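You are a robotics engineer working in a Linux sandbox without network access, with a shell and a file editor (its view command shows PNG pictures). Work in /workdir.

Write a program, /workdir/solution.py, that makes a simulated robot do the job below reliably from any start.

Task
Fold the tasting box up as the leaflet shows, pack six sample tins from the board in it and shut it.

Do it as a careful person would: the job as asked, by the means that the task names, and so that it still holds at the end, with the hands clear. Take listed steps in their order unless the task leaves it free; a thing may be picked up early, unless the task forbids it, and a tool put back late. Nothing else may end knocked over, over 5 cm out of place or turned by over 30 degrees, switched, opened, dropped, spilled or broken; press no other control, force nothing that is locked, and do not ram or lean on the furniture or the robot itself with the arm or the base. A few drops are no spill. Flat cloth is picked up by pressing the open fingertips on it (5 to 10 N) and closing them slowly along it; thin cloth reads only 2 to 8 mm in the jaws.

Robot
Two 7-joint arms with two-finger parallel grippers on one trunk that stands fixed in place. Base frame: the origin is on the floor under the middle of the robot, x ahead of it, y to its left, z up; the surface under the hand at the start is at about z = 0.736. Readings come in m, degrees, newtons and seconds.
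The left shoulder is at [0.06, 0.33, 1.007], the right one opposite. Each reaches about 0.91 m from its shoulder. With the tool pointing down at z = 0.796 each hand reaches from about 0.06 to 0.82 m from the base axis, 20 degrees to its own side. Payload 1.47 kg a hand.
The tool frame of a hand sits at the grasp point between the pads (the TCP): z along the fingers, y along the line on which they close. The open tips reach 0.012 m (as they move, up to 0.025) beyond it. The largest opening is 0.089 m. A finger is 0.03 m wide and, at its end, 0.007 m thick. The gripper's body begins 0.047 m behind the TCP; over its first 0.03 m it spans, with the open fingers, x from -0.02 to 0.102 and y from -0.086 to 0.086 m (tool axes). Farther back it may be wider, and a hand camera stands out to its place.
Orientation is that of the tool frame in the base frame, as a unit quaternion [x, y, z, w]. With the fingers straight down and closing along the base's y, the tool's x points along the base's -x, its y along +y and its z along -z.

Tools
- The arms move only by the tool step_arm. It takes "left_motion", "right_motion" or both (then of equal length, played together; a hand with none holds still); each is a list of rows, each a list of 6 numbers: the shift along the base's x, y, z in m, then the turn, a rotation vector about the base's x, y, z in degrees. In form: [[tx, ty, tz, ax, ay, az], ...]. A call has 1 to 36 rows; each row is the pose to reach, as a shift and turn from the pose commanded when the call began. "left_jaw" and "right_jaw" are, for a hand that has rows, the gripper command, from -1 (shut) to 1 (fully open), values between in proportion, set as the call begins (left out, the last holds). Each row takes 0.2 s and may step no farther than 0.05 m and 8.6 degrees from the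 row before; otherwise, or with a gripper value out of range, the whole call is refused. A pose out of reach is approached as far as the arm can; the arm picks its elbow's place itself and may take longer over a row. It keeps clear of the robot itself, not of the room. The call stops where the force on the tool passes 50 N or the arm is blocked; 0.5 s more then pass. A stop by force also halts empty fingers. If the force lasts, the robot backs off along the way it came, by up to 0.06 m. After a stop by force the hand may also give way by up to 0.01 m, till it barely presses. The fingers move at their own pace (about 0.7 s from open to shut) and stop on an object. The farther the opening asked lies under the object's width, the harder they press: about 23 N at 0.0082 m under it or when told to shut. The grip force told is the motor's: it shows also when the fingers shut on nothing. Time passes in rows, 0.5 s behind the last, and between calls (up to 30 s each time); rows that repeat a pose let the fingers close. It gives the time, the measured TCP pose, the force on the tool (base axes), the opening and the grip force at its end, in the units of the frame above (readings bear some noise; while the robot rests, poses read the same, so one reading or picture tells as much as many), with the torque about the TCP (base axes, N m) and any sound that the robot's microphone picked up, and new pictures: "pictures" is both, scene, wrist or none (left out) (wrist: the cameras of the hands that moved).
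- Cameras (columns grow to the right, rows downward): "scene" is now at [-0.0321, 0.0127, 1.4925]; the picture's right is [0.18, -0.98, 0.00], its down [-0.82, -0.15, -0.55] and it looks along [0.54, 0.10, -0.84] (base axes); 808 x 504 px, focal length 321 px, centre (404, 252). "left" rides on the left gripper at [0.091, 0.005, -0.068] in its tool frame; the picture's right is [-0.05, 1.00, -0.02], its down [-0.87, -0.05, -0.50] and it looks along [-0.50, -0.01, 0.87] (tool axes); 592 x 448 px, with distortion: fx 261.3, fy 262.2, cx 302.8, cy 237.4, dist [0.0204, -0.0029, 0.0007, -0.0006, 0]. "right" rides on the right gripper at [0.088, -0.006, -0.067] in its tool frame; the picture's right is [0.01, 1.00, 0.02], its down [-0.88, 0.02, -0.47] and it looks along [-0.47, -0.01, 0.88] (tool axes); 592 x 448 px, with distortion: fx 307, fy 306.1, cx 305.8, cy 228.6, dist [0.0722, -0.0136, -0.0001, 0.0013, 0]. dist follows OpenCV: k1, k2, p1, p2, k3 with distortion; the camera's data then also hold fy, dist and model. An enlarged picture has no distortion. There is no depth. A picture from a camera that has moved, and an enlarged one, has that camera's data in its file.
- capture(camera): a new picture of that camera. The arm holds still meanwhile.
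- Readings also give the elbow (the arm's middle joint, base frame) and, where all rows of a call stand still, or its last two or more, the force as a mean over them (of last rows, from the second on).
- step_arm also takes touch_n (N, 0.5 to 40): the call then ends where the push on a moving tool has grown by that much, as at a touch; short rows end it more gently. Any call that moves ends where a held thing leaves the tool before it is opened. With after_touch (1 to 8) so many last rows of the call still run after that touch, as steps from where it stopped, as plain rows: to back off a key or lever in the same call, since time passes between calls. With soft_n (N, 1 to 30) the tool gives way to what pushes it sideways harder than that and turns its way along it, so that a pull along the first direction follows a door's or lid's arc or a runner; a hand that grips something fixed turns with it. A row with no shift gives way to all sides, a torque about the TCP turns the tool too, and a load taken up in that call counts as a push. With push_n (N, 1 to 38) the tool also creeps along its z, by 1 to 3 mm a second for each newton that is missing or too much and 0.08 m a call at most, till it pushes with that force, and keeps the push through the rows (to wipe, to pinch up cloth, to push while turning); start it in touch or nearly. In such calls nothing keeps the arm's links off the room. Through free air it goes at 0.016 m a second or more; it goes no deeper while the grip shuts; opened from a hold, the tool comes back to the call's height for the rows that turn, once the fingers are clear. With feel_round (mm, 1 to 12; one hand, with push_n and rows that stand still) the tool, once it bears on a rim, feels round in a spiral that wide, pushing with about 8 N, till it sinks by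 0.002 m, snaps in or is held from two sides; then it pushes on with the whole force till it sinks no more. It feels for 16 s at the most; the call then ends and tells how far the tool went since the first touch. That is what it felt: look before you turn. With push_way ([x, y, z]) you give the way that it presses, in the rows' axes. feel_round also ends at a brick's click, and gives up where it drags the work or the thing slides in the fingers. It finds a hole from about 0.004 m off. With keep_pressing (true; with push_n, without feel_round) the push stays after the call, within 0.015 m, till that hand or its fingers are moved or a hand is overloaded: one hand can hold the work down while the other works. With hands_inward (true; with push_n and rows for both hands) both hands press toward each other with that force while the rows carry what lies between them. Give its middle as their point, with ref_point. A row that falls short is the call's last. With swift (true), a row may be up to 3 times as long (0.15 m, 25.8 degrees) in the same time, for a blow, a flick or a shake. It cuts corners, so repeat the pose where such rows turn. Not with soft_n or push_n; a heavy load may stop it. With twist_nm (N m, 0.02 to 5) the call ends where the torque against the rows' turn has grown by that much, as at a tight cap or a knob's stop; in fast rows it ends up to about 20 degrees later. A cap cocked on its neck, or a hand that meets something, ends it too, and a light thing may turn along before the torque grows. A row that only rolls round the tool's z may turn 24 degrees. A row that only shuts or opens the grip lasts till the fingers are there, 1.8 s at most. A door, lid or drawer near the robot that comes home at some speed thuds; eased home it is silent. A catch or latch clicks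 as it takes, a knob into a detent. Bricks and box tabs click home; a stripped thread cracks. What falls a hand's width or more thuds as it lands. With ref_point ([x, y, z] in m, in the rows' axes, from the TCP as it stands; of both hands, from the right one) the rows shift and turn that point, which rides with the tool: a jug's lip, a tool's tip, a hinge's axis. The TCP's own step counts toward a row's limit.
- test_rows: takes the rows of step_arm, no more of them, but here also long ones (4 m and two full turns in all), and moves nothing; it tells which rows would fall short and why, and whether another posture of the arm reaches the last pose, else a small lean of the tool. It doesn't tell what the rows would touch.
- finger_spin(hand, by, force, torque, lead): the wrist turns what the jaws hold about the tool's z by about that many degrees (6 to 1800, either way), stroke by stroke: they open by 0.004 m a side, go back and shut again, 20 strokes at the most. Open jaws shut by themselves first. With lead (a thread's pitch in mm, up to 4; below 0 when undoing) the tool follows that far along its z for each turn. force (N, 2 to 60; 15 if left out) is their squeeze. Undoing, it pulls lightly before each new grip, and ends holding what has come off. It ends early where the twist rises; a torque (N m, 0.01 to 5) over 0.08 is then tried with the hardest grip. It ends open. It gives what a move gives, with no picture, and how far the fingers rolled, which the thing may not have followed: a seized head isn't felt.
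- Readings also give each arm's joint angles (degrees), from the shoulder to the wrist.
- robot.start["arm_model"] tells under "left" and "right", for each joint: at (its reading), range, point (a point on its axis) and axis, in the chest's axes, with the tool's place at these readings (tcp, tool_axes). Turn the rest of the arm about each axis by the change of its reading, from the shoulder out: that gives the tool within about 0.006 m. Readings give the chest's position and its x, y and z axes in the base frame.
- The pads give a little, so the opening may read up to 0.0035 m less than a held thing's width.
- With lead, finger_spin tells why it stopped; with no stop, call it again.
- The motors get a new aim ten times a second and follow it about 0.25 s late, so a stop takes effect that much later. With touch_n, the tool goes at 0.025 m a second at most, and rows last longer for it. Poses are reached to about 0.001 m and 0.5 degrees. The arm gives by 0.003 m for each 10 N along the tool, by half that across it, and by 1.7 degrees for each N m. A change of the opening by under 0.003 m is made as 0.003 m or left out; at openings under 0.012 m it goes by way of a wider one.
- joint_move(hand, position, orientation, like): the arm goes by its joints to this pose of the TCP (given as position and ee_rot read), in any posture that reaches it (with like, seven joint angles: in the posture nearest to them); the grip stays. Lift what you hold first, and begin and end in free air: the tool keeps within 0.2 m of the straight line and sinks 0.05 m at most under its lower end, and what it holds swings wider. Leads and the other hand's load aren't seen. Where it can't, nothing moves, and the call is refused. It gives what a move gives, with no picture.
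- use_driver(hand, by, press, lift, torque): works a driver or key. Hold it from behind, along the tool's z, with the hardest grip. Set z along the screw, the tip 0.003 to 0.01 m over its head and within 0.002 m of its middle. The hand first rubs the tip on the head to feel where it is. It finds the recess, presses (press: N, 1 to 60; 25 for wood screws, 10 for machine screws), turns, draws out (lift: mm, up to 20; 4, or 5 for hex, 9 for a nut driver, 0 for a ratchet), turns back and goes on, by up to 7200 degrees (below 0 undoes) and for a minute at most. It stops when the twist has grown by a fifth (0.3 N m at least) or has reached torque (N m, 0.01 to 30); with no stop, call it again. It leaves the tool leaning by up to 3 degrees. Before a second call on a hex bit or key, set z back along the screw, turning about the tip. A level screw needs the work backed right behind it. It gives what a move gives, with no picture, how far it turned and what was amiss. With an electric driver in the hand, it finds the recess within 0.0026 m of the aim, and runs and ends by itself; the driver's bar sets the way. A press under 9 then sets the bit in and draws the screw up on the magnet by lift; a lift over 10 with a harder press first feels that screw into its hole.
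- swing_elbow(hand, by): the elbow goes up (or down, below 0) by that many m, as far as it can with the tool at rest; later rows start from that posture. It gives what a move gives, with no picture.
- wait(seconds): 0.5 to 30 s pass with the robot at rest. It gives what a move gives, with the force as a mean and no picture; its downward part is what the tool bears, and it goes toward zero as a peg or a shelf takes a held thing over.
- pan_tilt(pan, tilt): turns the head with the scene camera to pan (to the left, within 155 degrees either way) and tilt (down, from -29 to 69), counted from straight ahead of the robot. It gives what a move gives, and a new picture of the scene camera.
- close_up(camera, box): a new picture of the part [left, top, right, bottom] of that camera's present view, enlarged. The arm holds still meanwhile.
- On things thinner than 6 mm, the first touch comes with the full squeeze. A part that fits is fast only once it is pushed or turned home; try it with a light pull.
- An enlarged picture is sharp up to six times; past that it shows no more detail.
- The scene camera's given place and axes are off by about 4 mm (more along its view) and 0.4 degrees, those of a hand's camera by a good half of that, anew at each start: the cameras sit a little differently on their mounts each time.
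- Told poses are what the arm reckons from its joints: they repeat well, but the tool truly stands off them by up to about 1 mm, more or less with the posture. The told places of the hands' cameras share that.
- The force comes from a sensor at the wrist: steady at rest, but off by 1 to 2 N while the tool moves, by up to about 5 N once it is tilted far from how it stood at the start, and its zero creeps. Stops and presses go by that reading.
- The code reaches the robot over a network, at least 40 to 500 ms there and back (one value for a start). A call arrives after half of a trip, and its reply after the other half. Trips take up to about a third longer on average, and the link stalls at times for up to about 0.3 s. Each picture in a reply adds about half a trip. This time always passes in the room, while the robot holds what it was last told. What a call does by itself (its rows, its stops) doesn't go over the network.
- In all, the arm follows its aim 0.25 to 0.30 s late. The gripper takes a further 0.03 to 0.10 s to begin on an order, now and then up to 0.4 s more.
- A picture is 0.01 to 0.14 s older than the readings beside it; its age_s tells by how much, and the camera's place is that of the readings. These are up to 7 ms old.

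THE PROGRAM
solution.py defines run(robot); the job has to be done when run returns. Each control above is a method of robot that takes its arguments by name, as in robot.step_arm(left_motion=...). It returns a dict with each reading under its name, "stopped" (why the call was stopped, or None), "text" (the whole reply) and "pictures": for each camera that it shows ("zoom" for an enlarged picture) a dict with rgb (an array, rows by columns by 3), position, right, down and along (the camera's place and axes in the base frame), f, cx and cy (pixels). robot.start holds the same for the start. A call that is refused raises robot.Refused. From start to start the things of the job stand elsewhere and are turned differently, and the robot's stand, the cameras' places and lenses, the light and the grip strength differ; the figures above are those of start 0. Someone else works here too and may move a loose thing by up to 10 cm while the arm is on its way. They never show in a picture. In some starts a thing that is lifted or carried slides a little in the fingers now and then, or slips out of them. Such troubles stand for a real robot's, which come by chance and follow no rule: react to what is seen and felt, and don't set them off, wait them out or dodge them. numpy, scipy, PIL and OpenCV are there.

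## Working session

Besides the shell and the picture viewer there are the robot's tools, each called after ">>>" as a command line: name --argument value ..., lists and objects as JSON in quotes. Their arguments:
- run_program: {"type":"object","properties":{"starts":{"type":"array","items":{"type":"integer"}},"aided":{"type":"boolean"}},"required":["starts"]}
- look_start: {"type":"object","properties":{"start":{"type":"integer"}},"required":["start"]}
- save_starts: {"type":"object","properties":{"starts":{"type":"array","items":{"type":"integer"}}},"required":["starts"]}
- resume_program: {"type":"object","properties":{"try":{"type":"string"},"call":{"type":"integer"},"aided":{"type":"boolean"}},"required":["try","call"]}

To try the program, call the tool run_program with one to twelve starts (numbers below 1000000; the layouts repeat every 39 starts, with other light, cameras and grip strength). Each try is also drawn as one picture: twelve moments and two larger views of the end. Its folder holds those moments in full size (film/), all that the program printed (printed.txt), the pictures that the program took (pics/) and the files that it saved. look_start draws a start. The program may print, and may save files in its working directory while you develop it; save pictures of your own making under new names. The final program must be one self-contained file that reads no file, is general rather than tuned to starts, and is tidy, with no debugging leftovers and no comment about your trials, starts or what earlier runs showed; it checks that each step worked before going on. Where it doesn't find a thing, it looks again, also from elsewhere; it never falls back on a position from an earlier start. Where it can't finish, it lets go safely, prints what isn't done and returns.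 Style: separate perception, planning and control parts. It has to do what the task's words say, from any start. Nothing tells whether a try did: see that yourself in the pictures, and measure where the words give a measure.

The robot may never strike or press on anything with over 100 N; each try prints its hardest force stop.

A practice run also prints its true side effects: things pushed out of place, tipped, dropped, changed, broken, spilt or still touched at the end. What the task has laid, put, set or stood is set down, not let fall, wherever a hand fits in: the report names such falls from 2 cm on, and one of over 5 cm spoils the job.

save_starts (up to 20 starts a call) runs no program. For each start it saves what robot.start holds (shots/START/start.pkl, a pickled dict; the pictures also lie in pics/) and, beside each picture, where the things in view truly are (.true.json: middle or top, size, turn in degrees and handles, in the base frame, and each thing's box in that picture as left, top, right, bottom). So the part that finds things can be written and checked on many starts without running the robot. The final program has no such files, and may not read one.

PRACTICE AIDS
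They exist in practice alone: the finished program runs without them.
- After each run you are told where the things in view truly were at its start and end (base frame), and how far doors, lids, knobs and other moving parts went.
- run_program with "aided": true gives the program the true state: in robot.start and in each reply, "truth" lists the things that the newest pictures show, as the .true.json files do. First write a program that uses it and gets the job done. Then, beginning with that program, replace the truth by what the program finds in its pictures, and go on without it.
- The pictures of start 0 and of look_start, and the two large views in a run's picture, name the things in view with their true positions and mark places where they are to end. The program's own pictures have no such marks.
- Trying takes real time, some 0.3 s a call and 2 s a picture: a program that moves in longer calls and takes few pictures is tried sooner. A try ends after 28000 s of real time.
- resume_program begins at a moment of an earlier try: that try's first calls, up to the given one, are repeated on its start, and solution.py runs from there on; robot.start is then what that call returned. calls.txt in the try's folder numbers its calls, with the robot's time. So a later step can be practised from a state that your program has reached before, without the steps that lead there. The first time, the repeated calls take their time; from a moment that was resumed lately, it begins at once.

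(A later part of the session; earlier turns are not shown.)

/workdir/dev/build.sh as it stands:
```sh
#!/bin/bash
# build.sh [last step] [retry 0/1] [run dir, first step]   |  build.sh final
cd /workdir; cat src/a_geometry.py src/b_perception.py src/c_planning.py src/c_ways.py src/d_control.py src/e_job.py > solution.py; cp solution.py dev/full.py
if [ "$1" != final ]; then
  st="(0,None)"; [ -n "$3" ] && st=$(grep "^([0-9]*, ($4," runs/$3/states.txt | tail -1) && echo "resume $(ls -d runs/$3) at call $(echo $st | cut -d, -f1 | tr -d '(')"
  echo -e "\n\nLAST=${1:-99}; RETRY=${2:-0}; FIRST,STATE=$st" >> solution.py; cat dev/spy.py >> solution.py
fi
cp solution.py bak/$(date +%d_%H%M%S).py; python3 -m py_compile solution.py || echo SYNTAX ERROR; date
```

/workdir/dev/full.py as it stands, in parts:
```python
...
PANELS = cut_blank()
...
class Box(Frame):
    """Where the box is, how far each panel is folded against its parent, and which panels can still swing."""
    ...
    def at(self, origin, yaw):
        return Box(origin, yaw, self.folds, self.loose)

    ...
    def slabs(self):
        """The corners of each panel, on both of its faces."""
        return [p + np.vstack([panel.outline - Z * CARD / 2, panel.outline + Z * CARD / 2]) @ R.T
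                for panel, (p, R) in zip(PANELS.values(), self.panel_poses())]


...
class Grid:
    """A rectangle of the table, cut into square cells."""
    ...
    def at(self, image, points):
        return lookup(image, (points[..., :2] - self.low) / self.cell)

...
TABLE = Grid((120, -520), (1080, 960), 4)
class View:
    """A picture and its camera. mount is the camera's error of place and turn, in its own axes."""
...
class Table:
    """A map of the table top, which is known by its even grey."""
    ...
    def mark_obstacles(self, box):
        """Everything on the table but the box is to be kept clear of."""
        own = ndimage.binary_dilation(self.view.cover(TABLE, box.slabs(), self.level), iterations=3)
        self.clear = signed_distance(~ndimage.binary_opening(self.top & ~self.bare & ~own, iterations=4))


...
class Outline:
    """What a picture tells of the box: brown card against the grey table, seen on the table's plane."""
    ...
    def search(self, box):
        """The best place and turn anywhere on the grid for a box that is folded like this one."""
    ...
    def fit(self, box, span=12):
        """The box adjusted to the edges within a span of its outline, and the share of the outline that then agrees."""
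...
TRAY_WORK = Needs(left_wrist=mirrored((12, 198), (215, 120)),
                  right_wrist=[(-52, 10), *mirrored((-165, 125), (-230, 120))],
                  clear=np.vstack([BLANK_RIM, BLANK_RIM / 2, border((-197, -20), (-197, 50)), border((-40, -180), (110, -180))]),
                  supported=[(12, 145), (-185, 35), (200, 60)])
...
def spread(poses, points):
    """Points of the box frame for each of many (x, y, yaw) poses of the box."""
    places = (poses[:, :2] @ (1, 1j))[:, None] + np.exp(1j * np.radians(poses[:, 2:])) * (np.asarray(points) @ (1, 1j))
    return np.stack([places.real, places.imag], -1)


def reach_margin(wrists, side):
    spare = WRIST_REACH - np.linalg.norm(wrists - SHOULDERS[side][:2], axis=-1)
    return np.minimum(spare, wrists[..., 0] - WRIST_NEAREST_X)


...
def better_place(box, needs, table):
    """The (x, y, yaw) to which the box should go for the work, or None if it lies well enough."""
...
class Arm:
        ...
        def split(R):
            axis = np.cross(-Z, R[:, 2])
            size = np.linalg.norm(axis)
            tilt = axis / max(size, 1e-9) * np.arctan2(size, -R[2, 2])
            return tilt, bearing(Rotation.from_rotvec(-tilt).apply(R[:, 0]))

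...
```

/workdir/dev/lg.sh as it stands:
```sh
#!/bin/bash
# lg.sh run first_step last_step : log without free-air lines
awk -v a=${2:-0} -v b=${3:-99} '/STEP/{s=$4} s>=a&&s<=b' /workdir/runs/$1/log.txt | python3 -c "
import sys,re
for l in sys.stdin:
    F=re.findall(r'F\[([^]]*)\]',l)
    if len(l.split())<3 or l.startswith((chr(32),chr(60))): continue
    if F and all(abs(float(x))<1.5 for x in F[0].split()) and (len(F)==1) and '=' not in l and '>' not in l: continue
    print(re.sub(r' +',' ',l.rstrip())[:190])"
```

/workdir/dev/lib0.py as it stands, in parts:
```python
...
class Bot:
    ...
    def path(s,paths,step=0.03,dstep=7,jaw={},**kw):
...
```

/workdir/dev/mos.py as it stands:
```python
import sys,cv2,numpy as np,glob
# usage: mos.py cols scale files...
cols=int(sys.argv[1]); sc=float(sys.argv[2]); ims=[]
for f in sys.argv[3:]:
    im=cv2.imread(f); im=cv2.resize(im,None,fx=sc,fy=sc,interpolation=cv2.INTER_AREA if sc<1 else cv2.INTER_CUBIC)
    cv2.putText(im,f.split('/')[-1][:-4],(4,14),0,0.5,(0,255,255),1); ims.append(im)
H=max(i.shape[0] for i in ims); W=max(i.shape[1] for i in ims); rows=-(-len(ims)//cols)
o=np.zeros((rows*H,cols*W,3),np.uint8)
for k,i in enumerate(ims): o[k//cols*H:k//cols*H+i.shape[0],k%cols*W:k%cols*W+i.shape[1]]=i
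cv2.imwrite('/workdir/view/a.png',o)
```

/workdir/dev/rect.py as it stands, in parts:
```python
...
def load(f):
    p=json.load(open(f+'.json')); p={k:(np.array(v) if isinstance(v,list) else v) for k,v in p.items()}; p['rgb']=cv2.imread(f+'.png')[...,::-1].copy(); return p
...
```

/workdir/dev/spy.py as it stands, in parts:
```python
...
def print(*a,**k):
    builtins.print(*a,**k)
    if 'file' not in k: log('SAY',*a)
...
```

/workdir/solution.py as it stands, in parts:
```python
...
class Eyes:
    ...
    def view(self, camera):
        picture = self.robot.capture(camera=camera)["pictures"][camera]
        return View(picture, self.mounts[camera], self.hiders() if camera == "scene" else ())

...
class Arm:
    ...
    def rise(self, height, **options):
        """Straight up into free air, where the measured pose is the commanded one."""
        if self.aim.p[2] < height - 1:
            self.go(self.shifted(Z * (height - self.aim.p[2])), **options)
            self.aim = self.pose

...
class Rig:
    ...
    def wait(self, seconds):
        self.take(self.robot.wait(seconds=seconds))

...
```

View /workdir/runs/066_start72/film.png

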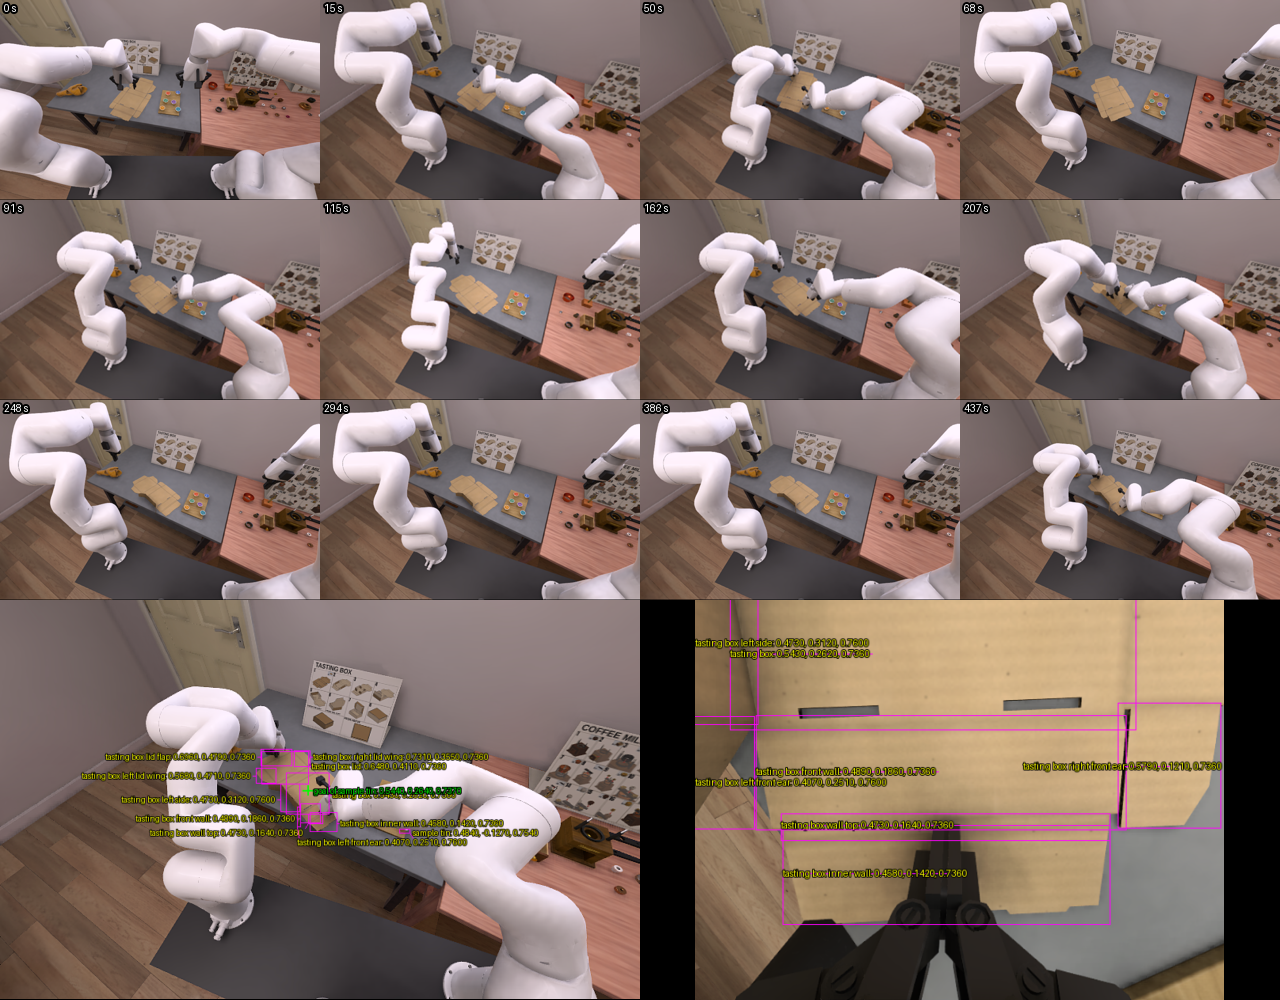

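```bash
cd /workdir && cat dev/fits.py | head -30; ls runs/066_start72/pics | grep scene.png | tr '\n' ' '; tail -1 runs/066_start72/states.txt | cut -c1-300;  tail -1 runs/066_start70/states.txt | grep -o "\[\[.*"
```

```text
import sys,pickle,json,glob; sys.path.insert(0,'dev')
from full import *
from rect import load
class AnyTable: inside=np.full(TABLE.points.shape[:2],99.); clear=None
def fits(run):
    d=glob.glob(f'runs/{run}*')[0]; pics=[f[:-5] for f in sorted(glob.glob(d+'/pics/*.json')) if 'true' not in f]; meta=[json.load(open(f+'.json')) for f in pics]
    names=[l.split()[0] for l in open(d+'/calls.txt') if l[0].isdigit() and any(k in l for k in('capture','close_up','pan_tilt'))]
    calls=[int(''.join(c for c in n if c.isdigit())) for n in names]; calls=([0]*len(pics)+calls)[-len(pics):]
    for F in pickle.load(open(d+'/fits.pkl','rb')):
        c=[i for i,m in enumerate(meta) if calls[i]<=F['n'] and abs(m['cx']-F['cx'])<0.2 and np.abs(np.array(m['position'])-F['pos']).max()<1e-3]
        yield F['n'],View(load(pics[c[-1]]),F['mount'],F['hiders']),Box(*F['box'])
def outline(v,b):
    e=Eyes(None,None); e.table=AnyTable; return e.outline(b,v)
if __name__=='__main__':
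    ims=[]
    for n,v,b in fits(sys.argv[1]):
        if str(n) not in sys.argv[2:]: continue
        im=v.picture['rgb'][...,::-1].copy(); o=outline(v,b)
        for h in v.hiders: cv2.polylines(im,[cv2.convexHull(v.project(h).astype(np.int32))],True,(255,120,0),1)
        try:
            b,q=o.fit(b); e=o.edges(b,3); m=e.misses(b)
            for p,ok in zip(v.project(place(b,e.panel,e.spots)),e.found&(abs(m)<2.5)): cv2.circle(im,tuple(p.round().astype(int)),2,(0,255,0) if ok else (0,0,255),-1)
        except Failure as e: print(e)
        cv2.putText(im,str(n),(5,25),0,1,(0,0,255),2); ims.append(cv2.resize(im,(640,400),interpolation=cv2.INTER_AREA))
    ims+=[ims[0]*0]*(len(ims)%2); cv2.imwrite('view/a.png',np.vstack([np.hstack(ims[i:i+2]) for i in range(0,len(ims),2)]))
000_scene.png 004_scene.png 005_scene.png 023_scene.png 053_scene.png 077_scene.png 108_scene.png 126_scene.png 171_scene.png 190_scene.png 198_scene.png 216_scene.png 237_scene.png 254_scene.png 272_scene.png (79, (2, [552.73, 245.94, 734.68], 59.8, {'front wall': 2.2, 'rim': 6.2, 'inner wall': 6.4}, ['front wall', 'inner wall', 'rim'], [[-1.779, -3.123, -1.061, 0.317, -0.1, -0.151], [0.394, 1.55, 2.812, -0.116, -0.05, 0.028], [0.952, 0.445, -0.876, 0.048, -0.12, -0.129]], None))
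[[-0.982, -1.543, -3.417, 0.273, 0.017, 0.156], [0.76, -1.049, -0.268, 0.061, 0.065, -0.032], [-0.059, -0.041, -0.505, 0.017, -0.046, -0.026]], ('left', 45, 0)))
```

```bash
cd /workdir && cat > dev/maps.py <<'E'
import sys,glob; sys.path.insert(0,'dev')
from full import *
from rect import load
def state(run,step=None):
    S=[eval(l)[1] for l in open(f'runs/{run}/states.txt')]
    return S[-1] if step is None else [s for s in S if s[0]==step][0]
def world(run,pic,step=None,calibrated=True):
    i,o,yaw,folds,loose,mounts,h=state(run,step)
    v=View(load(f'runs/{run}/pics/{pic}_scene'),np.array(mounts[0])*calibrated); T=Table(v,o[2]); b=Box(o,yaw,{**dict.fromkeys(PANELS,0.),**folds},loose)
    b=Outline(v,TABLE,o[2],T).search(b); b,q=Outline(v,Grid(b.origin[:2]-330,b.origin[:2]+330,1.5),o[2],T).fit(b); T.mark_obstacles(b); return v,T,b
def draw(v,T,b,needs=TRAY_WORK,label=''):
    im=np.nan_to_num(np.dstack([v.at(v.picture['rgb'][...,k],TABLE.points,T.level) for k in (2,1,0)])).astype(np.uint8)
    im=cv2.resize(im,None,fx=2,fy=2); px=lambda p:((np.asarray(p)[...,:2]-TABLE.low)/2).astype(np.int32)
    for m,c in((T.clear<0,(0,0,255)),(T.top,(255,200,0))):
        cv2.drawContours(im,[k*2 for k in cv2.findContours(m.astype(np.uint8),cv2.RETR_LIST,1)[0]],-1,c,1)
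    for s in b.slabs(): cv2.polylines(im,[cv2.convexHull(px(s))],True,(0,255,255),1)
    try:
        g=better_place(b.at(b.origin,0),needs,T); P=g[None]
        print(label,'box',b.origin[:2].round(),round(b.yaw),'goal',g,'L %d R %d clear %d sup %d'%(reach_margin(spread(P,needs.left_wrist),1).min(),reach_margin(spread(P,needs.right_wrist),-1).min(),TABLE.at(T.clear,spread(P,needs.clear)).min(),TABLE.at(T.inside,spread(P,needs.supported)).min()))
        for p in px(spread(P,needs.clear)[0]): cv2.circle(im,tuple(p),1,(0,255,0),-1)
        for p in px(spread(P,needs.supported)[0]): cv2.circle(im,tuple(p),3,(255,0,255),-1)
    except Failure as e: print(label,e)
    im=np.ascontiguousarray(im.transpose(1,0,2)[::-1,::-1][50:450,60:660]); cv2.putText(im,label,(5,20),0,0.6,(255,255,255),2); return im
def save(ims,cols=2):
    ims=ims+[ims[0]*0]*(-len(ims)%cols); cv2.imwrite('view/a.png',np.vstack([np.hstack(ims[i:i+cols]) for i in range(0,len(ims),cols)]))
if __name__=='__main__':
    save([draw(*world(*a.split(':')[:2],*map(int,a.split(':')[2:])),label=a) for a in sys.argv[1:]])
E
ls runs/066_start70/pics runs/066_start60/pics runs/066_start53/pics runs/059_start26/pics | grep "scene.png\|:" | tr '\n' ' ' | sed 's/_scene.png//g'; python3 dev/maps.py 066_start72:077:2 066_start72:126:2 066_start72:237:2 066_start72:254:2
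```

```text
runs/059_start26/pics: 000 004 005 018 040 058 076 205 233 290 301 runs/066_start53/pics: 000 005 006 020 046 066 225 237 412 468 507 runs/066_start60/pics: 000 004 005 023 048 070 091 249 260 271 400 424 448 runs/066_start70/pics: 000 004 005 023 054 072 096 243 264 285 066_start72:077:2 box [553. 246.] 60 goal [542. 216.  60.] L 6 R 24 clear 6 sup 8
066_start72:126:2 box [546. 224.] 60 goal [548. 234.  65.] L 6 R 6 clear 14 sup 6
066_start72:237:2 box [562. 221.] 58 goal [548. 234.  65.] L 6 R 6 clear 19 sup 5
066_start72:254:2 box [554. 238.] 63 goal [548. 234.  65.] L 6 R 6 clear 21 sup 5
```

View /workdir/view/a.png

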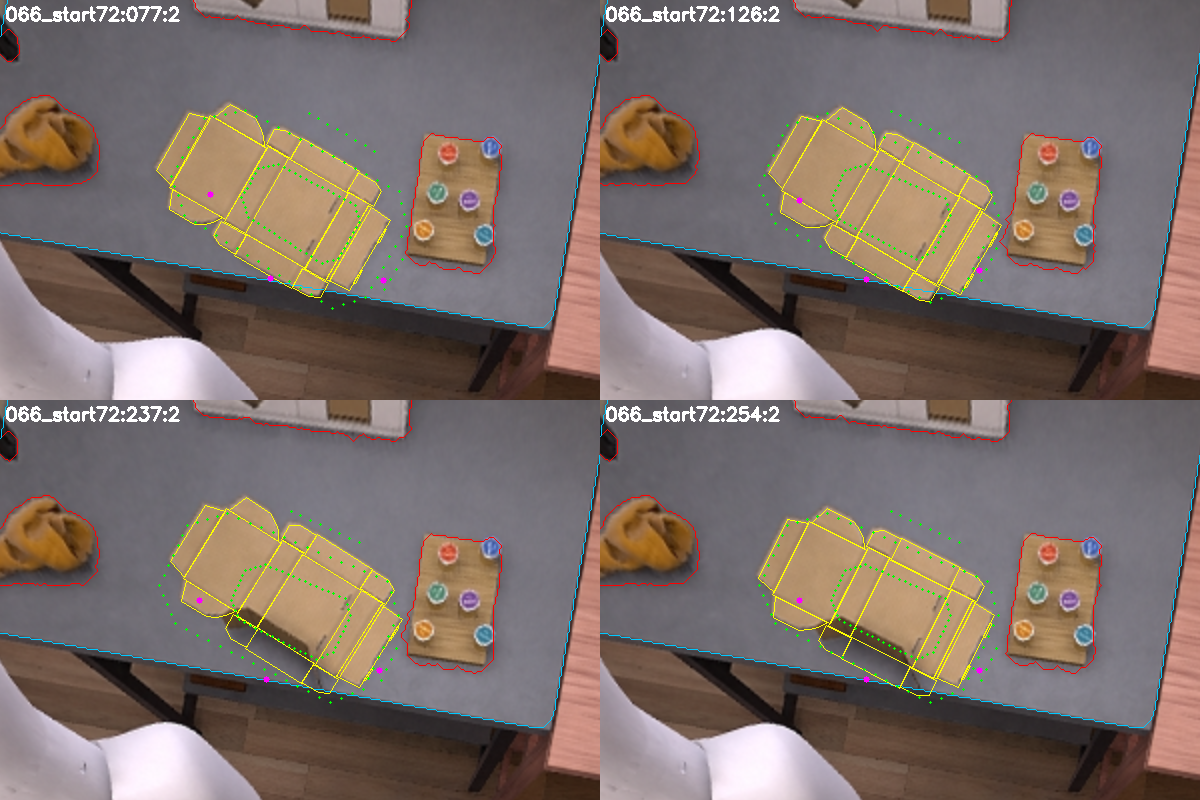

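```bash
cd /workdir && awk '$1>=169 && $1<=186' runs/066_start72/log.txt | cut -c1-170; awk '$1>=222 && $1<=239' runs/066_start72/log.txt | cut -c1-170
```

```text
169 293s   fit [546.3 245.9 59.4] q0.99 err[0.3 -1.1 0.7 0.4] 
170 299s   R[-124.4 -5.3 82.5] F[-0.5 -0.2 0.2] g0  
171 302s   L[269.0 -9.1 83.6] F[0.7 -0.2 0.3] g0  
172 302s   fit [546.7 245.4 59.5] q1.00 err[0.7 -1.6 0.7 0.5] 
173 305s   L[267.4 -10.1 12.8] F[0.8 -0.2 0.3] g0 R[-124.1 -0.9 12.9] F[-0.7 -0.3 0.1] g0  
174 307s   L[267.8 -10.7 7.1] F[-0.8 1.4 5.6] g0 R[-123.6 -1.2 7.4] F[-3.1 0.3 6.1] g0  
175 308s   L[267.8 -10.7 7.0] F[-1.3 2.4 8.0] g0 R[-123.5 -1.2 7.3] F[-4.0 0.1 8.8] g0  
176 310s   L[306.3 13.6 7.0] F[-1.8 -1.6 8.9] g0 R[-84.4 23.4 8.2] F[-3.9 -1.8 10.4] g0  
177 312s   L[317.0 3.1 7.6] F[3.5 2.7 10.4] g0 R[-74.4 43.4 8.5] F[2.7 0.3 9.0] g0  
178 313s   L[274.5 -17.5 7.3] F[5.6 1.9 10.3] g0 R[-116.9 25.0 7.7] F[2.7 1.6 11.1] g0  
179 315s   L[266.3 -18.3 101.6] F[0.8 0.0 0.5] g0   Ls=92
180 316s   R[-123.4 22.3 101.6] F[-0.7 -0.3 -0.1] g0  
181 318s   L[266.6 -18.2 147.0] F[0.5 -0.1 0.2] g0  
182 320s   L[233.3 145.6 286.5] F[0.5 -0.1 0.7] g0  
183 321s   R[-123.9 23.3 146.3] F[-0.5 -0.4 -0.1] g0  
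184 324s   R[-526.8 -337.9 287.1] F[-0.3 -0.2 0.4] g0  
186 324s   fit [541.6 258.8 55.2] q1.00 err[-0.4 -1.2 0.7 0.2] 
222 386s   fit [553.7 237.7 63.4] q0.99 err[0.7 -1.3 0.7 0.4] 
223 391s   R[-79.6 -111.6 84.6] F[-0.7 -0.2 -0.1] g0  
224 394s   L[267.9 -11.6 83.5] F[0.7 0.0 0.3] g0  
225 394s   fit [553.9 237.5 63.4] q0.98 err[0.9 -1.5 0.7 0.4] 
226 396s   L[266.6 -10.7 13.9] F[0.8 0.0 0.3] g0 R[-77.9 -109.9 15.6] F[-0.8 -0.3 -0.5] g0  
227 398s   L[267.4 -11.4 7.1] F[0.5 0.5 3.4] g0 R[-77.9 -109.9 9.7] F[-4.2 1.2 7.0] g0  
228 399s   L[267.6 -11.4 7.0] F[-0.6 2.1 7.7] g0 R[-77.6 -110.2 9.6] F[-5.5 1.8 9.5] g0  
229 400s   L[296.0 16.5 6.7] F[-1.5 -2.5 8.4] g0 R[-48.4 -82.1 9.7] F[-2.7 -3.4 7.8] g0  
230 402s   L[292.6 3.6 6.9] F[3.8 2.5 10.6] g0 R[-58.6 -72.1 9.6] F[2.6 2.4 9.8] g0  
231 404s   L[271.0 -14.5 6.7] F[3.8 3.3 13.0] g0 R[-79.7 -89.4 9.3] F[2.6 2.6 10.7] g0  
232 406s   L[261.9 -14.6 100.1] F[0.8 -0.0 0.1] g0  
233 408s   R[-85.9 -89.7 100.7] F[-0.7 -0.6 -0.2] g0  
234 409s   L[262.1 -14.8 146.9] F[0.8 -0.2 0.2] g0  
235 411s   L[246.8 139.0 286.5] F[0.9 -0.5 0.1] g0  
236 413s   R[-86.5 -89.7 147.9] F[-0.9 -0.4 -0.3] g0  
237 416s   R[-543.5 -290.4 286.2] F[0.3 0.5 -0.5] g0  
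239 416s   fit [547.3 245.3 60.2] q0.99 err[0.3 -1.7 0.7 0.2] 
```

```bash
cd /workdir && dev/lg.sh 066_start60 15 15 | grep "fit\|SAY\|tins" | cut -c1-200 | head -24; python3 dev/fits.py 066_start60 $(grep -B12 "not where" runs/066_start60/log.txt | grep fit | awk '{print $1}' | head -2); dev/lg.sh 066_start53 15 15 | grep "SAY\|tins\|left the" | cut -c1-200 | head -24
```

```text
324 543s tins
326 547s fit [403.9 234.4 60.2] q0.98 err[-0.1 -0.6 -0.1 0.2]
327 547s tins [-194.2 -182.9 10.0] [-89.6 -305.1 10.0] [-118.2 -235.0 10.0] [-115.7 -106.8 10.0] [-20.4 -252.7 10.0] [-37.2 -171.3 10.0]
335 564s fit [404.0 234.1 60.1] q1.00 err[0.0 -0.9 -0.1 0.1]
352 592s SAY the box is not where it was; trying again
357 597s fit [404.8 234.3 60.3] q0.97 err[-0.2 0.3 -0.1 0.3]
360 602s tins [28.6 -50.2 3.0]
362 606s fit [404.9 234.2 60.3] q0.97 err[-0.1 0.2 -0.1 0.3]
363 606s tins [-194.8 -181.6 10.0] [-90.4 -303.9 10.0] [-118.9 -233.8 10.0] [-21.2 -251.7 10.0] [-36.9 -169.7 10.0] [27.9 -49.4 3.0]
375 626s SAY the box is not where it was; trying again
380 631s fit [404.8 234.3 60.3] q0.98 err[-0.2 0.3 -0.1 0.3]
383 637s tins [28.6 -50.2 3.0]
385 641s fit [404.9 234.2 60.3] q0.97 err[-0.1 0.2 -0.1 0.3]
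386 641s tins [-194.8 -181.5 10.0] [-90.5 -303.9 10.0] [-119.0 -233.8 10.0] [-21.2 -251.7 10.0] [-35.1 -171.0 10.0] [27.9 -49.4 3.0]
398 662s SAY the box is not where it was; trying again
403 667s fit [404.8 234.3 60.2] q0.98 err[-0.2 0.3 -0.1 0.2]
406 673s tins [-49.4 -84.7 10.0] [28.7 -50.2 3.0]
408 677s fit [404.9 234.2 60.3] q0.97 err[-0.1 0.2 -0.1 0.3]
409 677s tins [-194.8 -181.6 10.0] [-90.4 -303.9 10.0] [-118.9 -233.9 10.0] [-21.2 -251.8 10.0] [-35.4 -172.4 10.0] [27.9 -49.4 3.0]
414 686s tins [28.6 -50.2 3.0]
417 692s fit [404.9 234.2 60.3] q0.98 err[-0.1 0.2 -0.1 0.3]
418 692s tins [-194.8 -181.5 10.0] [-90.5 -303.9 10.0] [-119.0 -233.8 10.0] [-21.2 -251.7 10.0] [-35.4 -172.3 10.0] [-43.5 -83.6 10.0] [27.9 -49.4 3.0]
426 706s fit [405.0 234.0 60.2] q1.00 err[-0.0 0.0 -0.1 0.2]
439 724s fit [403.6 234.5 60.4] q1.00 err[0.6 -0.5 -0.1 -0.6]
291 531s tins
294 534s tins [-255.0 -122.9 10.0] [-197.0 -146.6 10.0] [-194.5 -5.7 0.0] [-186.9 -30.5 10.0] [-160.9 -94.6 10.0] [-153.5 -190.4 10.0] [-68.4 -149.7 10.0]
301 547s R[29.4 -50.7 64.1] F[0.0 -0.1 -0.3] g0 > stopped in row 6 (right hand): the held thing left the tool; the commanded pose is now the measured one
305 551s tins [41.2 -37.2 3.0]
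308 555s tins [-255.1 -122.9 10.0] [-197.1 -146.5 10.0] [-194.6 -5.6 0.0] [-186.9 -30.4 10.0] [-160.9 -94.6 10.0] [-153.6 -190.3 10.0] [41.0 -38.2 3.0]
352 620s tins [30.0 -52.6 3.0] [30.0 0.2 3.0] [37.6 -84.1 3.0] [29.2 49.9 3.0]
355 624s tins [-254.9 -122.9 10.0] [-197.0 -146.5 10.0] [-153.5 -190.3 10.0] [29.1 -53.2 3.0] [29.2 -1.6 3.0] [28.4 48.0 3.0]
361 640s SAY the right hand cannot reach its place; trying again
370 652s tins [29.0 -52.6 3.0] [29.1 -0.8 3.0] [27.3 48.8 3.0]
373 656s tins [-255.1 -122.9 10.0] [-197.1 -146.5 10.0] [-153.6 -190.3 10.0] [29.0 -53.3 3.0] [29.1 -1.7 3.0] [28.4 47.9 3.0] [50.5 91.0 10.0]
378 666s tins [29.0 -52.7 3.0] [29.1 -0.9 3.0] [27.4 48.7 3.0]
381 669s tins [-255.1 -122.8 10.0] [-197.2 -146.5 10.0] [-153.7 -190.3 10.0] [29.0 -53.3 3.0] [29.1 -1.7 3.0] [28.4 47.9 3.0]
404 703s tins [-25.1 -51.6 3.0] [29.9 -52.6 3.0] [30.1 -0.8 3.0] [36.5 -84.2 3.0] [28.3 49.8 3.0]
408 710s tins [-255.0 -123.0 10.0] [-24.7 -52.3 3.0] [29.1 -53.3 3.0] [29.1 -1.6 3.0] [28.3 47.9 3.0]
414 726s SAY the right hand cannot reach its place; trying again
424 741s tins [-24.9 -52.7 3.0] [29.0 -52.7 3.0] [29.1 -0.8 3.0] [27.3 48.8 3.0]
427 744s tins [-255.1 -122.9 10.0] [-24.7 -52.4 3.0] [29.0 -53.4 3.0] [29.1 -1.7 3.0] [28.3 47.8 3.0]
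443 769s tins [-25.1 -51.6 3.0] [-26.5 48.8 3.0] [28.8 -52.7 3.0] [29.0 -0.9 3.0] [36.4 -84.2 3.0] [28.3 49.8 3.0]
446 773s tins [-24.7 -52.3 3.0] [-26.3 47.8 3.0] [29.0 -53.3 3.0] [29.1 -1.6 3.0] [28.4 47.9 3.0]
452 788s SAY the right hand cannot reach its place; trying again
462 802s tins [-24.9 -52.7 3.0] [-25.5 48.8 3.0] [29.0 -52.6 3.0] [29.1 -0.8 3.0] [27.3 48.8 3.0]
465 806s tins [-24.7 -52.4 3.0] [-26.3 47.7 3.0] [29.0 -53.3 3.0] [29.1 -1.7 3.0] [28.4 47.9 3.0]
465 806s SAY FAIL 15 Failure('only 5 tins were found')
465 806s SAY fw=90 top=81 in=98 Lfe=90 Rfe=90 Ls=89 Rs=90 bw=43 Lbe=86 Lw=91 Rbe=86 tuck=71 lid=0 Rw=91
```

View /workdir/view/a.png

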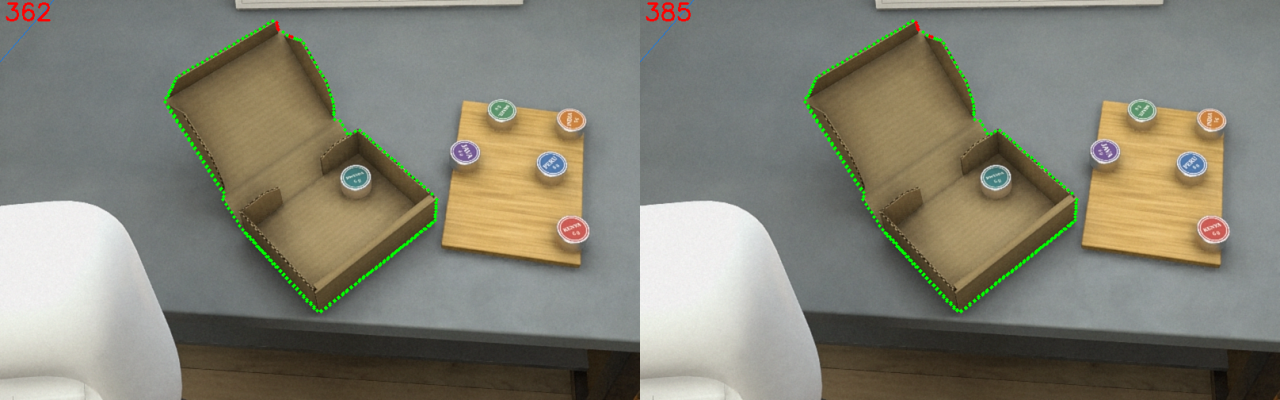

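```bash
cd /workdir && awk '$1>=427 && $1<=443' runs/066_start53/log.txt | cut -c1-120; ls runs/066_start53/pics | grep png | tail -42 | sed 's/.png//' | tr '\n' ' '; python3 dev/mos.py 2 0.8 $(ls runs/066_start53/pics/*.png | tail -4) $(ls runs/066_start53/pics/*right.png | tail -2 | head -1) runs/058_start20/pics/433_zoom.png
```

```text
427 744s   tins [-255.1 -122.9 10.0] [-24.7 -52.4 3.0] [29.0 -53.4 3.0] [29.1 -1.7 3.0] [28.3 47.8 3.0] 
428 748s   R[-256.1 -123.6 94.1] F[0.0 -0.5 -0.5] g56  
430 751s   R[-253.5 -120.8 44.1] F[-0.2 -0.3 -0.4] g56  
431 753s   R[-253.9 -120.4 17.4] F[-0.2 -0.4 -0.2] g56  
432 755s   R[-253.9 -120.3 15.1] F[-0.2 -0.4 -0.1] g37  
433 756s   R[-253.8 -120.8 63.9] F[-0.2 -0.5 -0.8] g37  
434 759s   R[-24.9 50.0 63.0] F[-0.3 -0.7 -0.4] g37  
435 759s   fit [473.3 163.7 85.7] q0.99 err[0.3 -0.3 -0.1 0.7] 
436 760s   R[-24.9 51.3 63.0] F[0.0 -0.5 -0.5] g37  
437 762s   R[-25.1 50.4 33.1] F[0.0 -0.3 -0.5] g37  
438 764s   R[-24.5 50.3 8.9] F[0.3 -0.3 -0.2] g37 > stopped in row 1 (right hand): the force on the tool changed by as m
439 765s   R[-24.8 51.2 9.7] F[0.0 -0.6 -0.2] g45  
440 766s   R[-24.8 51.2 81.2] F[-0.3 -0.4 -1.0] g45  
441 768s   R[25.4 -0.6 162.8] F[0.1 -0.3 -0.4] g89  
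442 769s    
443 769s   tins [-25.1 -51.6 3.0] [-26.5 48.8 3.0] [28.8 -52.7 3.0] [29.0 -0.9 3.0] [36.4 -84.2 3.0] [28.3 49.8 3.0] 
351_zoom 353_right 359_zoom 366_right 373_zoom 380_right 386_zoom 394_right 397_right 399_zoom 400_zoom 412_scene 413_zoom 416_right 418_zoom 419_zoom 421_right 424_right 426_zoom 427_zoom 429_right 436_zoom 443_right 451_right 454_zoom 455_zoom 468_scene 469_zoom 472_right 474_zoom 475_zoom 477_right 483_zoom 491_right 493_zoom 494_zoom 507_scene 508_zoom 511_right 513_zoom 514_zoom 515_zoom 
```

View /workdir/view/a.png

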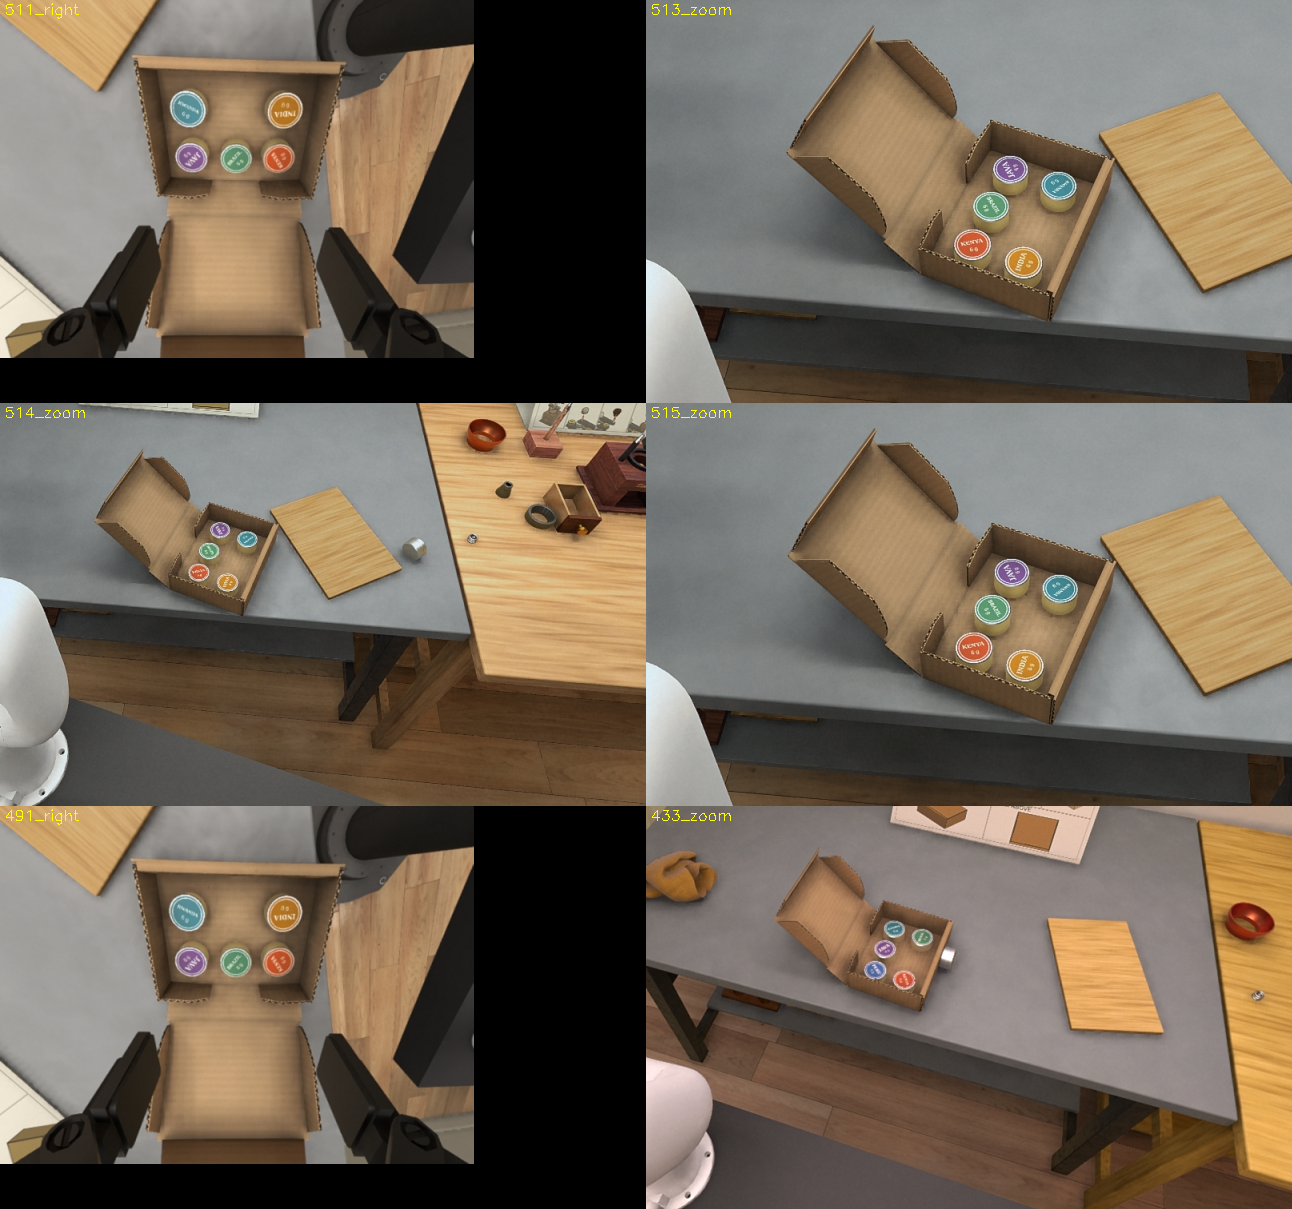

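```bash
cd /workdir && awk '($1>=393 && $1<=404) || ($1>=296 && $1<=302)' runs/066_start53/log.txt | cut -c1-150; grep -h -B3 "left the tool\|thud" runs/058_start20/log.txt | cut -c1-150 | tail -12
```

```text
297 541s   R[-69.0 -149.1 43.9] F[0.0 -0.4 0.0] g56  
298 542s   R[-68.9 -148.6 17.1] F[-0.1 -0.2 -0.4] g56  
299 544s   R[-68.9 -148.6 14.9] F[-0.1 -0.3 -0.2] g37  
300 545s   R[-69.5 -149.1 63.2] F[0.0 -0.1 -0.4] g37  
301 547s   R[29.4 -50.7 64.1] F[0.0 -0.1 -0.3] g0 > stopped in row 6 (right hand): the held thing left the tool; the commanded pose is now the measure
302 548s   R[28.9 -50.5 81.3] F[-0.1 -0.3 -0.4] g0  
393 688s   R[-24.6 -51.2 9.2] F[0.1 -0.4 -0.3] g44  
394 690s   R[-24.7 -51.2 91.7] F[-0.1 -0.3 -0.4] g44  
395 692s   R[-196.0 -145.3 93.0] F[0.3 -0.1 -0.4] g56  
397 694s   R[-197.0 -146.1 44.1] F[0.0 -0.3 -0.3] g56  
398 696s   R[-197.4 -146.0 18.1] F[-0.1 -0.2 -0.2] g56  
399 698s   R[-197.6 -146.1 15.8] F[0.0 -0.1 -0.1] g37  
400 699s   R[-197.1 -145.3 64.4] F[-0.2 -0.4 -0.8] g37  
401 700s   R[-197.4 -145.3 80.7] F[0.0 -0.4 -0.6] g37  
402 702s   R[24.9 -1.2 162.3] F[-0.3 -0.5 -0.3] g88  
403 703s    
404 703s   tins [-25.1 -51.6 3.0] [29.9 -52.6 3.0] [30.1 -0.8 3.0] [36.5 -84.2 3.0] [28.3 49.8 3.0] 
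299 502s   R[-324.9 0.1 17.7] F[-0.7 -0.1 1.2] g56  
300 504s   R[-325.2 -0.0 15.4] F[-0.6 -0.0 1.0] g40  
301 505s   R[-324.9 -0.1 64.1] F[-0.5 -0.1 0.9] g40  
302 508s   R[28.6 -51.2 63.3] F[-0.5 0.1 1.1] g14 > stopped in row 12 (right hand): the held thing left the tool; the commanded pose is now the measur
--
378 618s   R[-357.9 -204.7 17.5] F[-0.7 -0.2 0.9] g56  
379 619s   R[-358.2 -204.5 16.1] F[-0.6 -0.0 0.9] g40  
380 620s   R[-358.7 -204.2 64.4] F[-0.7 -0.1 0.4] g40  
381 623s   R[-53.1 -18.3 63.8] F[-0.5 0.2 0.9] g0 > stopped in row 13 (right hand): the held thing left the tool; the commanded pose is now the measur
```

```bash
cd /workdir
dev/build.sh 16 0 066_start53 15 && cat >> solution.py <<'E'
def tweak(job):
    s=job; arm=s.right
    print(s.rig.state.get('right_gripper_force'),arm.gap)
    arm.rise(s.box.level+88,laden=True); print(s.rig.state['text'][:1200])
    for k in range(5):
        s.rig.wait(0.5); print(s.rig.state['right_gripper_force'],arm.gap)
    s.eyes.view('right')
    raise SystemExit
E
```

```text
resume runs/066_start53 at call 286
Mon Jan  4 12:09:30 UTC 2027
```

>>> resume_program --try "066_start53" --call 399 --aided true

```text
start 53: the program ran to its end; ended at 709 s after 8 calls; force stops 0; side effects: taster tin3 is still touched; picture: runs/067_start53/film.png
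truly, at the start (base frame, m): tasting box middle [0.518, 0.314, 0.738], turned -84.0 degrees; sample tin middle [0.651, -0.004, 0.757], turned -154.0 degrees; tasting box inside top [0.52, 0.314, 0.74], turned -84.0 degrees; sample tin middle [0.489, -0.025, 0.757], turned -74.0 degrees; sample tin middle [0.555, -0.004, 0.757], turned -29.0 degrees; sample tin middle [0.616, 0.084, 0.757], turned 39.0 degrees; sample tin middle [0.603, -0.044, 0.757], turned -8.0 degrees; sample tin middle [0.576, -0.099, 0.757], turned 0.0 degrees; tasting box front wall middle [0.425, 0.304, 0.738], turned to -0.0 degrees (shut 90.0, open 0.0); tasting box wall top middle [0.398, 0.302, 0.738], turned to -0.0 degrees (shut 90.0, open 0.0); tasting box inner wall middle [0.371, 0.299, 0.738], turned to 0.0 degrees (shut 90.0, open 0.0); tasting box left front ear middle [0.413, 0.414, 0.738], turned to -0.0 degrees (shut 90.0, open 0.0); tasting box right front ear middle [0.435, 0.194, 0.738], turned to -0.0 degrees (shut 90.0, open 0.0); tasting box left side middle [0.507, 0.424, 0.738], turned to 0.0 degrees (shut 90.0, open 0.0); tasting box right side middle [0.529, 0.204, 0.738], turned to 0.0 degrees (shut 90.0, open 0.0); tasting box back wall middle [0.611, 0.323, 0.738], turned to -0.0 degrees (shut 90.0, open 0.0)
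truly, at the end (base frame, m): tasting box middle [0.473, 0.164, 0.738], turned -5.0 degrees; sample tin middle [0.528, 0.188, 0.751], turned 41.0 degrees; tasting box inside top [0.473, 0.165, 0.74], turned -5.0 degrees; sample tin middle [0.426, 0.195, 0.751], turned -59.0 degrees; sample tin middle [0.476, 0.192, 0.751], turned -134.0 degrees; sample tin middle [0.523, 0.135, 0.751], turned 150.0 degrees; sample tin middle [0.604, -0.043, 0.805], turned -8.0 degrees; sample tin middle [0.576, -0.099, 0.757], turned 0.0 degrees; board middle [0.59, -0.015, 0.742], turned -48.0 degrees; tasting box right front ear middle [0.525, 0.093, 0.763], turned to 89.6 degrees (shut 90.0, open 0.0); tasting box wall top middle [0.468, 0.098, 0.787], turned to 81.0 degrees (shut 90.0, open 0.0); tasting box front wall middle [0.468, 0.095, 0.763], turned to 89.5 degrees (shut 90.0, open 0.0); tasting box inner wall middle [0.468, 0.102, 0.764], turned to 98.0 degrees (shut 90.0, open 0.0); tasting box right side middle [0.56, 0.157, 0.763], turned to 89.5 degrees (shut 90.0, open 0.0); tasting box lid flap middle [0.488, 0.351, 0.878], turned to 70.7 degrees (shut 90.0, open 0.0); tasting box left front ear middle [0.411, 0.103, 0.763], turned to 89.6 degrees (shut 90.0, open 0.0)
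truly, parts that move: tasting box front wall turns from 90 (shut) to 0 (open) degrees: -0 at the start, -0 to 90.6 on the way, 89.5 at the end; tasting box wall top turns from 90 (shut) to 0 (open) degrees: -0 at the start, -0.1 to 89.2 on the way, 81 at the end; tasting box inner wall turns from 90 (shut) to 0 (open) degrees: 0 at the start, 0 to 110.3 on the way, 98 at the end; tasting box left front ear turns from 90 (shut) to 0 (open) degrees: -0 at the start, -74.4 to 90.5 on the way, 89.6 at the end; tasting box right front ear turns from 90 (shut) to 0 (open) degrees: -0 at the start, -74.5 to 90.6 on the way, 89.6 at the end; tasting box left side turns from 90 (shut) to 0 (open) degrees: 0 at the start, 0 to 159.8 on the way, 89.3 at the end; tasting box right side turns from 90 (shut) to 0 (open) degrees: 0 at the start, 0 to 159.7 on the way, 89.5 at the end; tasting box back wall turns from 90 (shut) to 0 (open) degrees: -0 at the start, -0.1 to 43.4 on the way, 43.3 at the end
28.0 37.199999999999996
clock: 702.4
left_position: [0.5403, 0.5203, 1.0451]
left_ee_rot: [1.0, 0.002, 0.003, 0.001]
left_ft_force: [-0.4, 0.2, -0.2]
left_wrist_torque: [-0.02, -0.07, -0.03]
left_finger_gap: 0.0
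left_gripper_force: 22.7
left_joint angles: [-16.6, 7.1, -5.5, 95.7, 1.0, 77.0, -22.1]
left_elbow: [0.143, 0.36, 1.291]
right_position: [0.6033, -0.0444, 0.8246]
right_ee_rot: [0.708, -0.707, 0.002, 0.003]
right_ft_force: [0.2, -0.3, -0.6]
right_wrist_torque: [0.06, 0.02, 0.03]
right_finger_gap: 0.0372
right_gripper_force: 0.3
right_joint angles: [62.6, 47.3, -47.1, 87.7, 37.2, 61.9, 96.5]
right_elbow: [0.205, -0.1351, 1.1791]
right joints allow a turn about the tool's z of: [90.0, -320.0]
chest position: [-0.0001, 0.0001, 1.0069]
chest axes: [[1.0, 0.0, 0.0], [0.0, 1.0, 0.0], [0.0, 0.0, 1.0]]
head pan, tilt: [18.0, 53.0]
27.4 37.199999999999996
27.9 37.199999999999996
28.0 37.199999999999996
27.9 37.199999999999996
28.0 37.199999999999996
```

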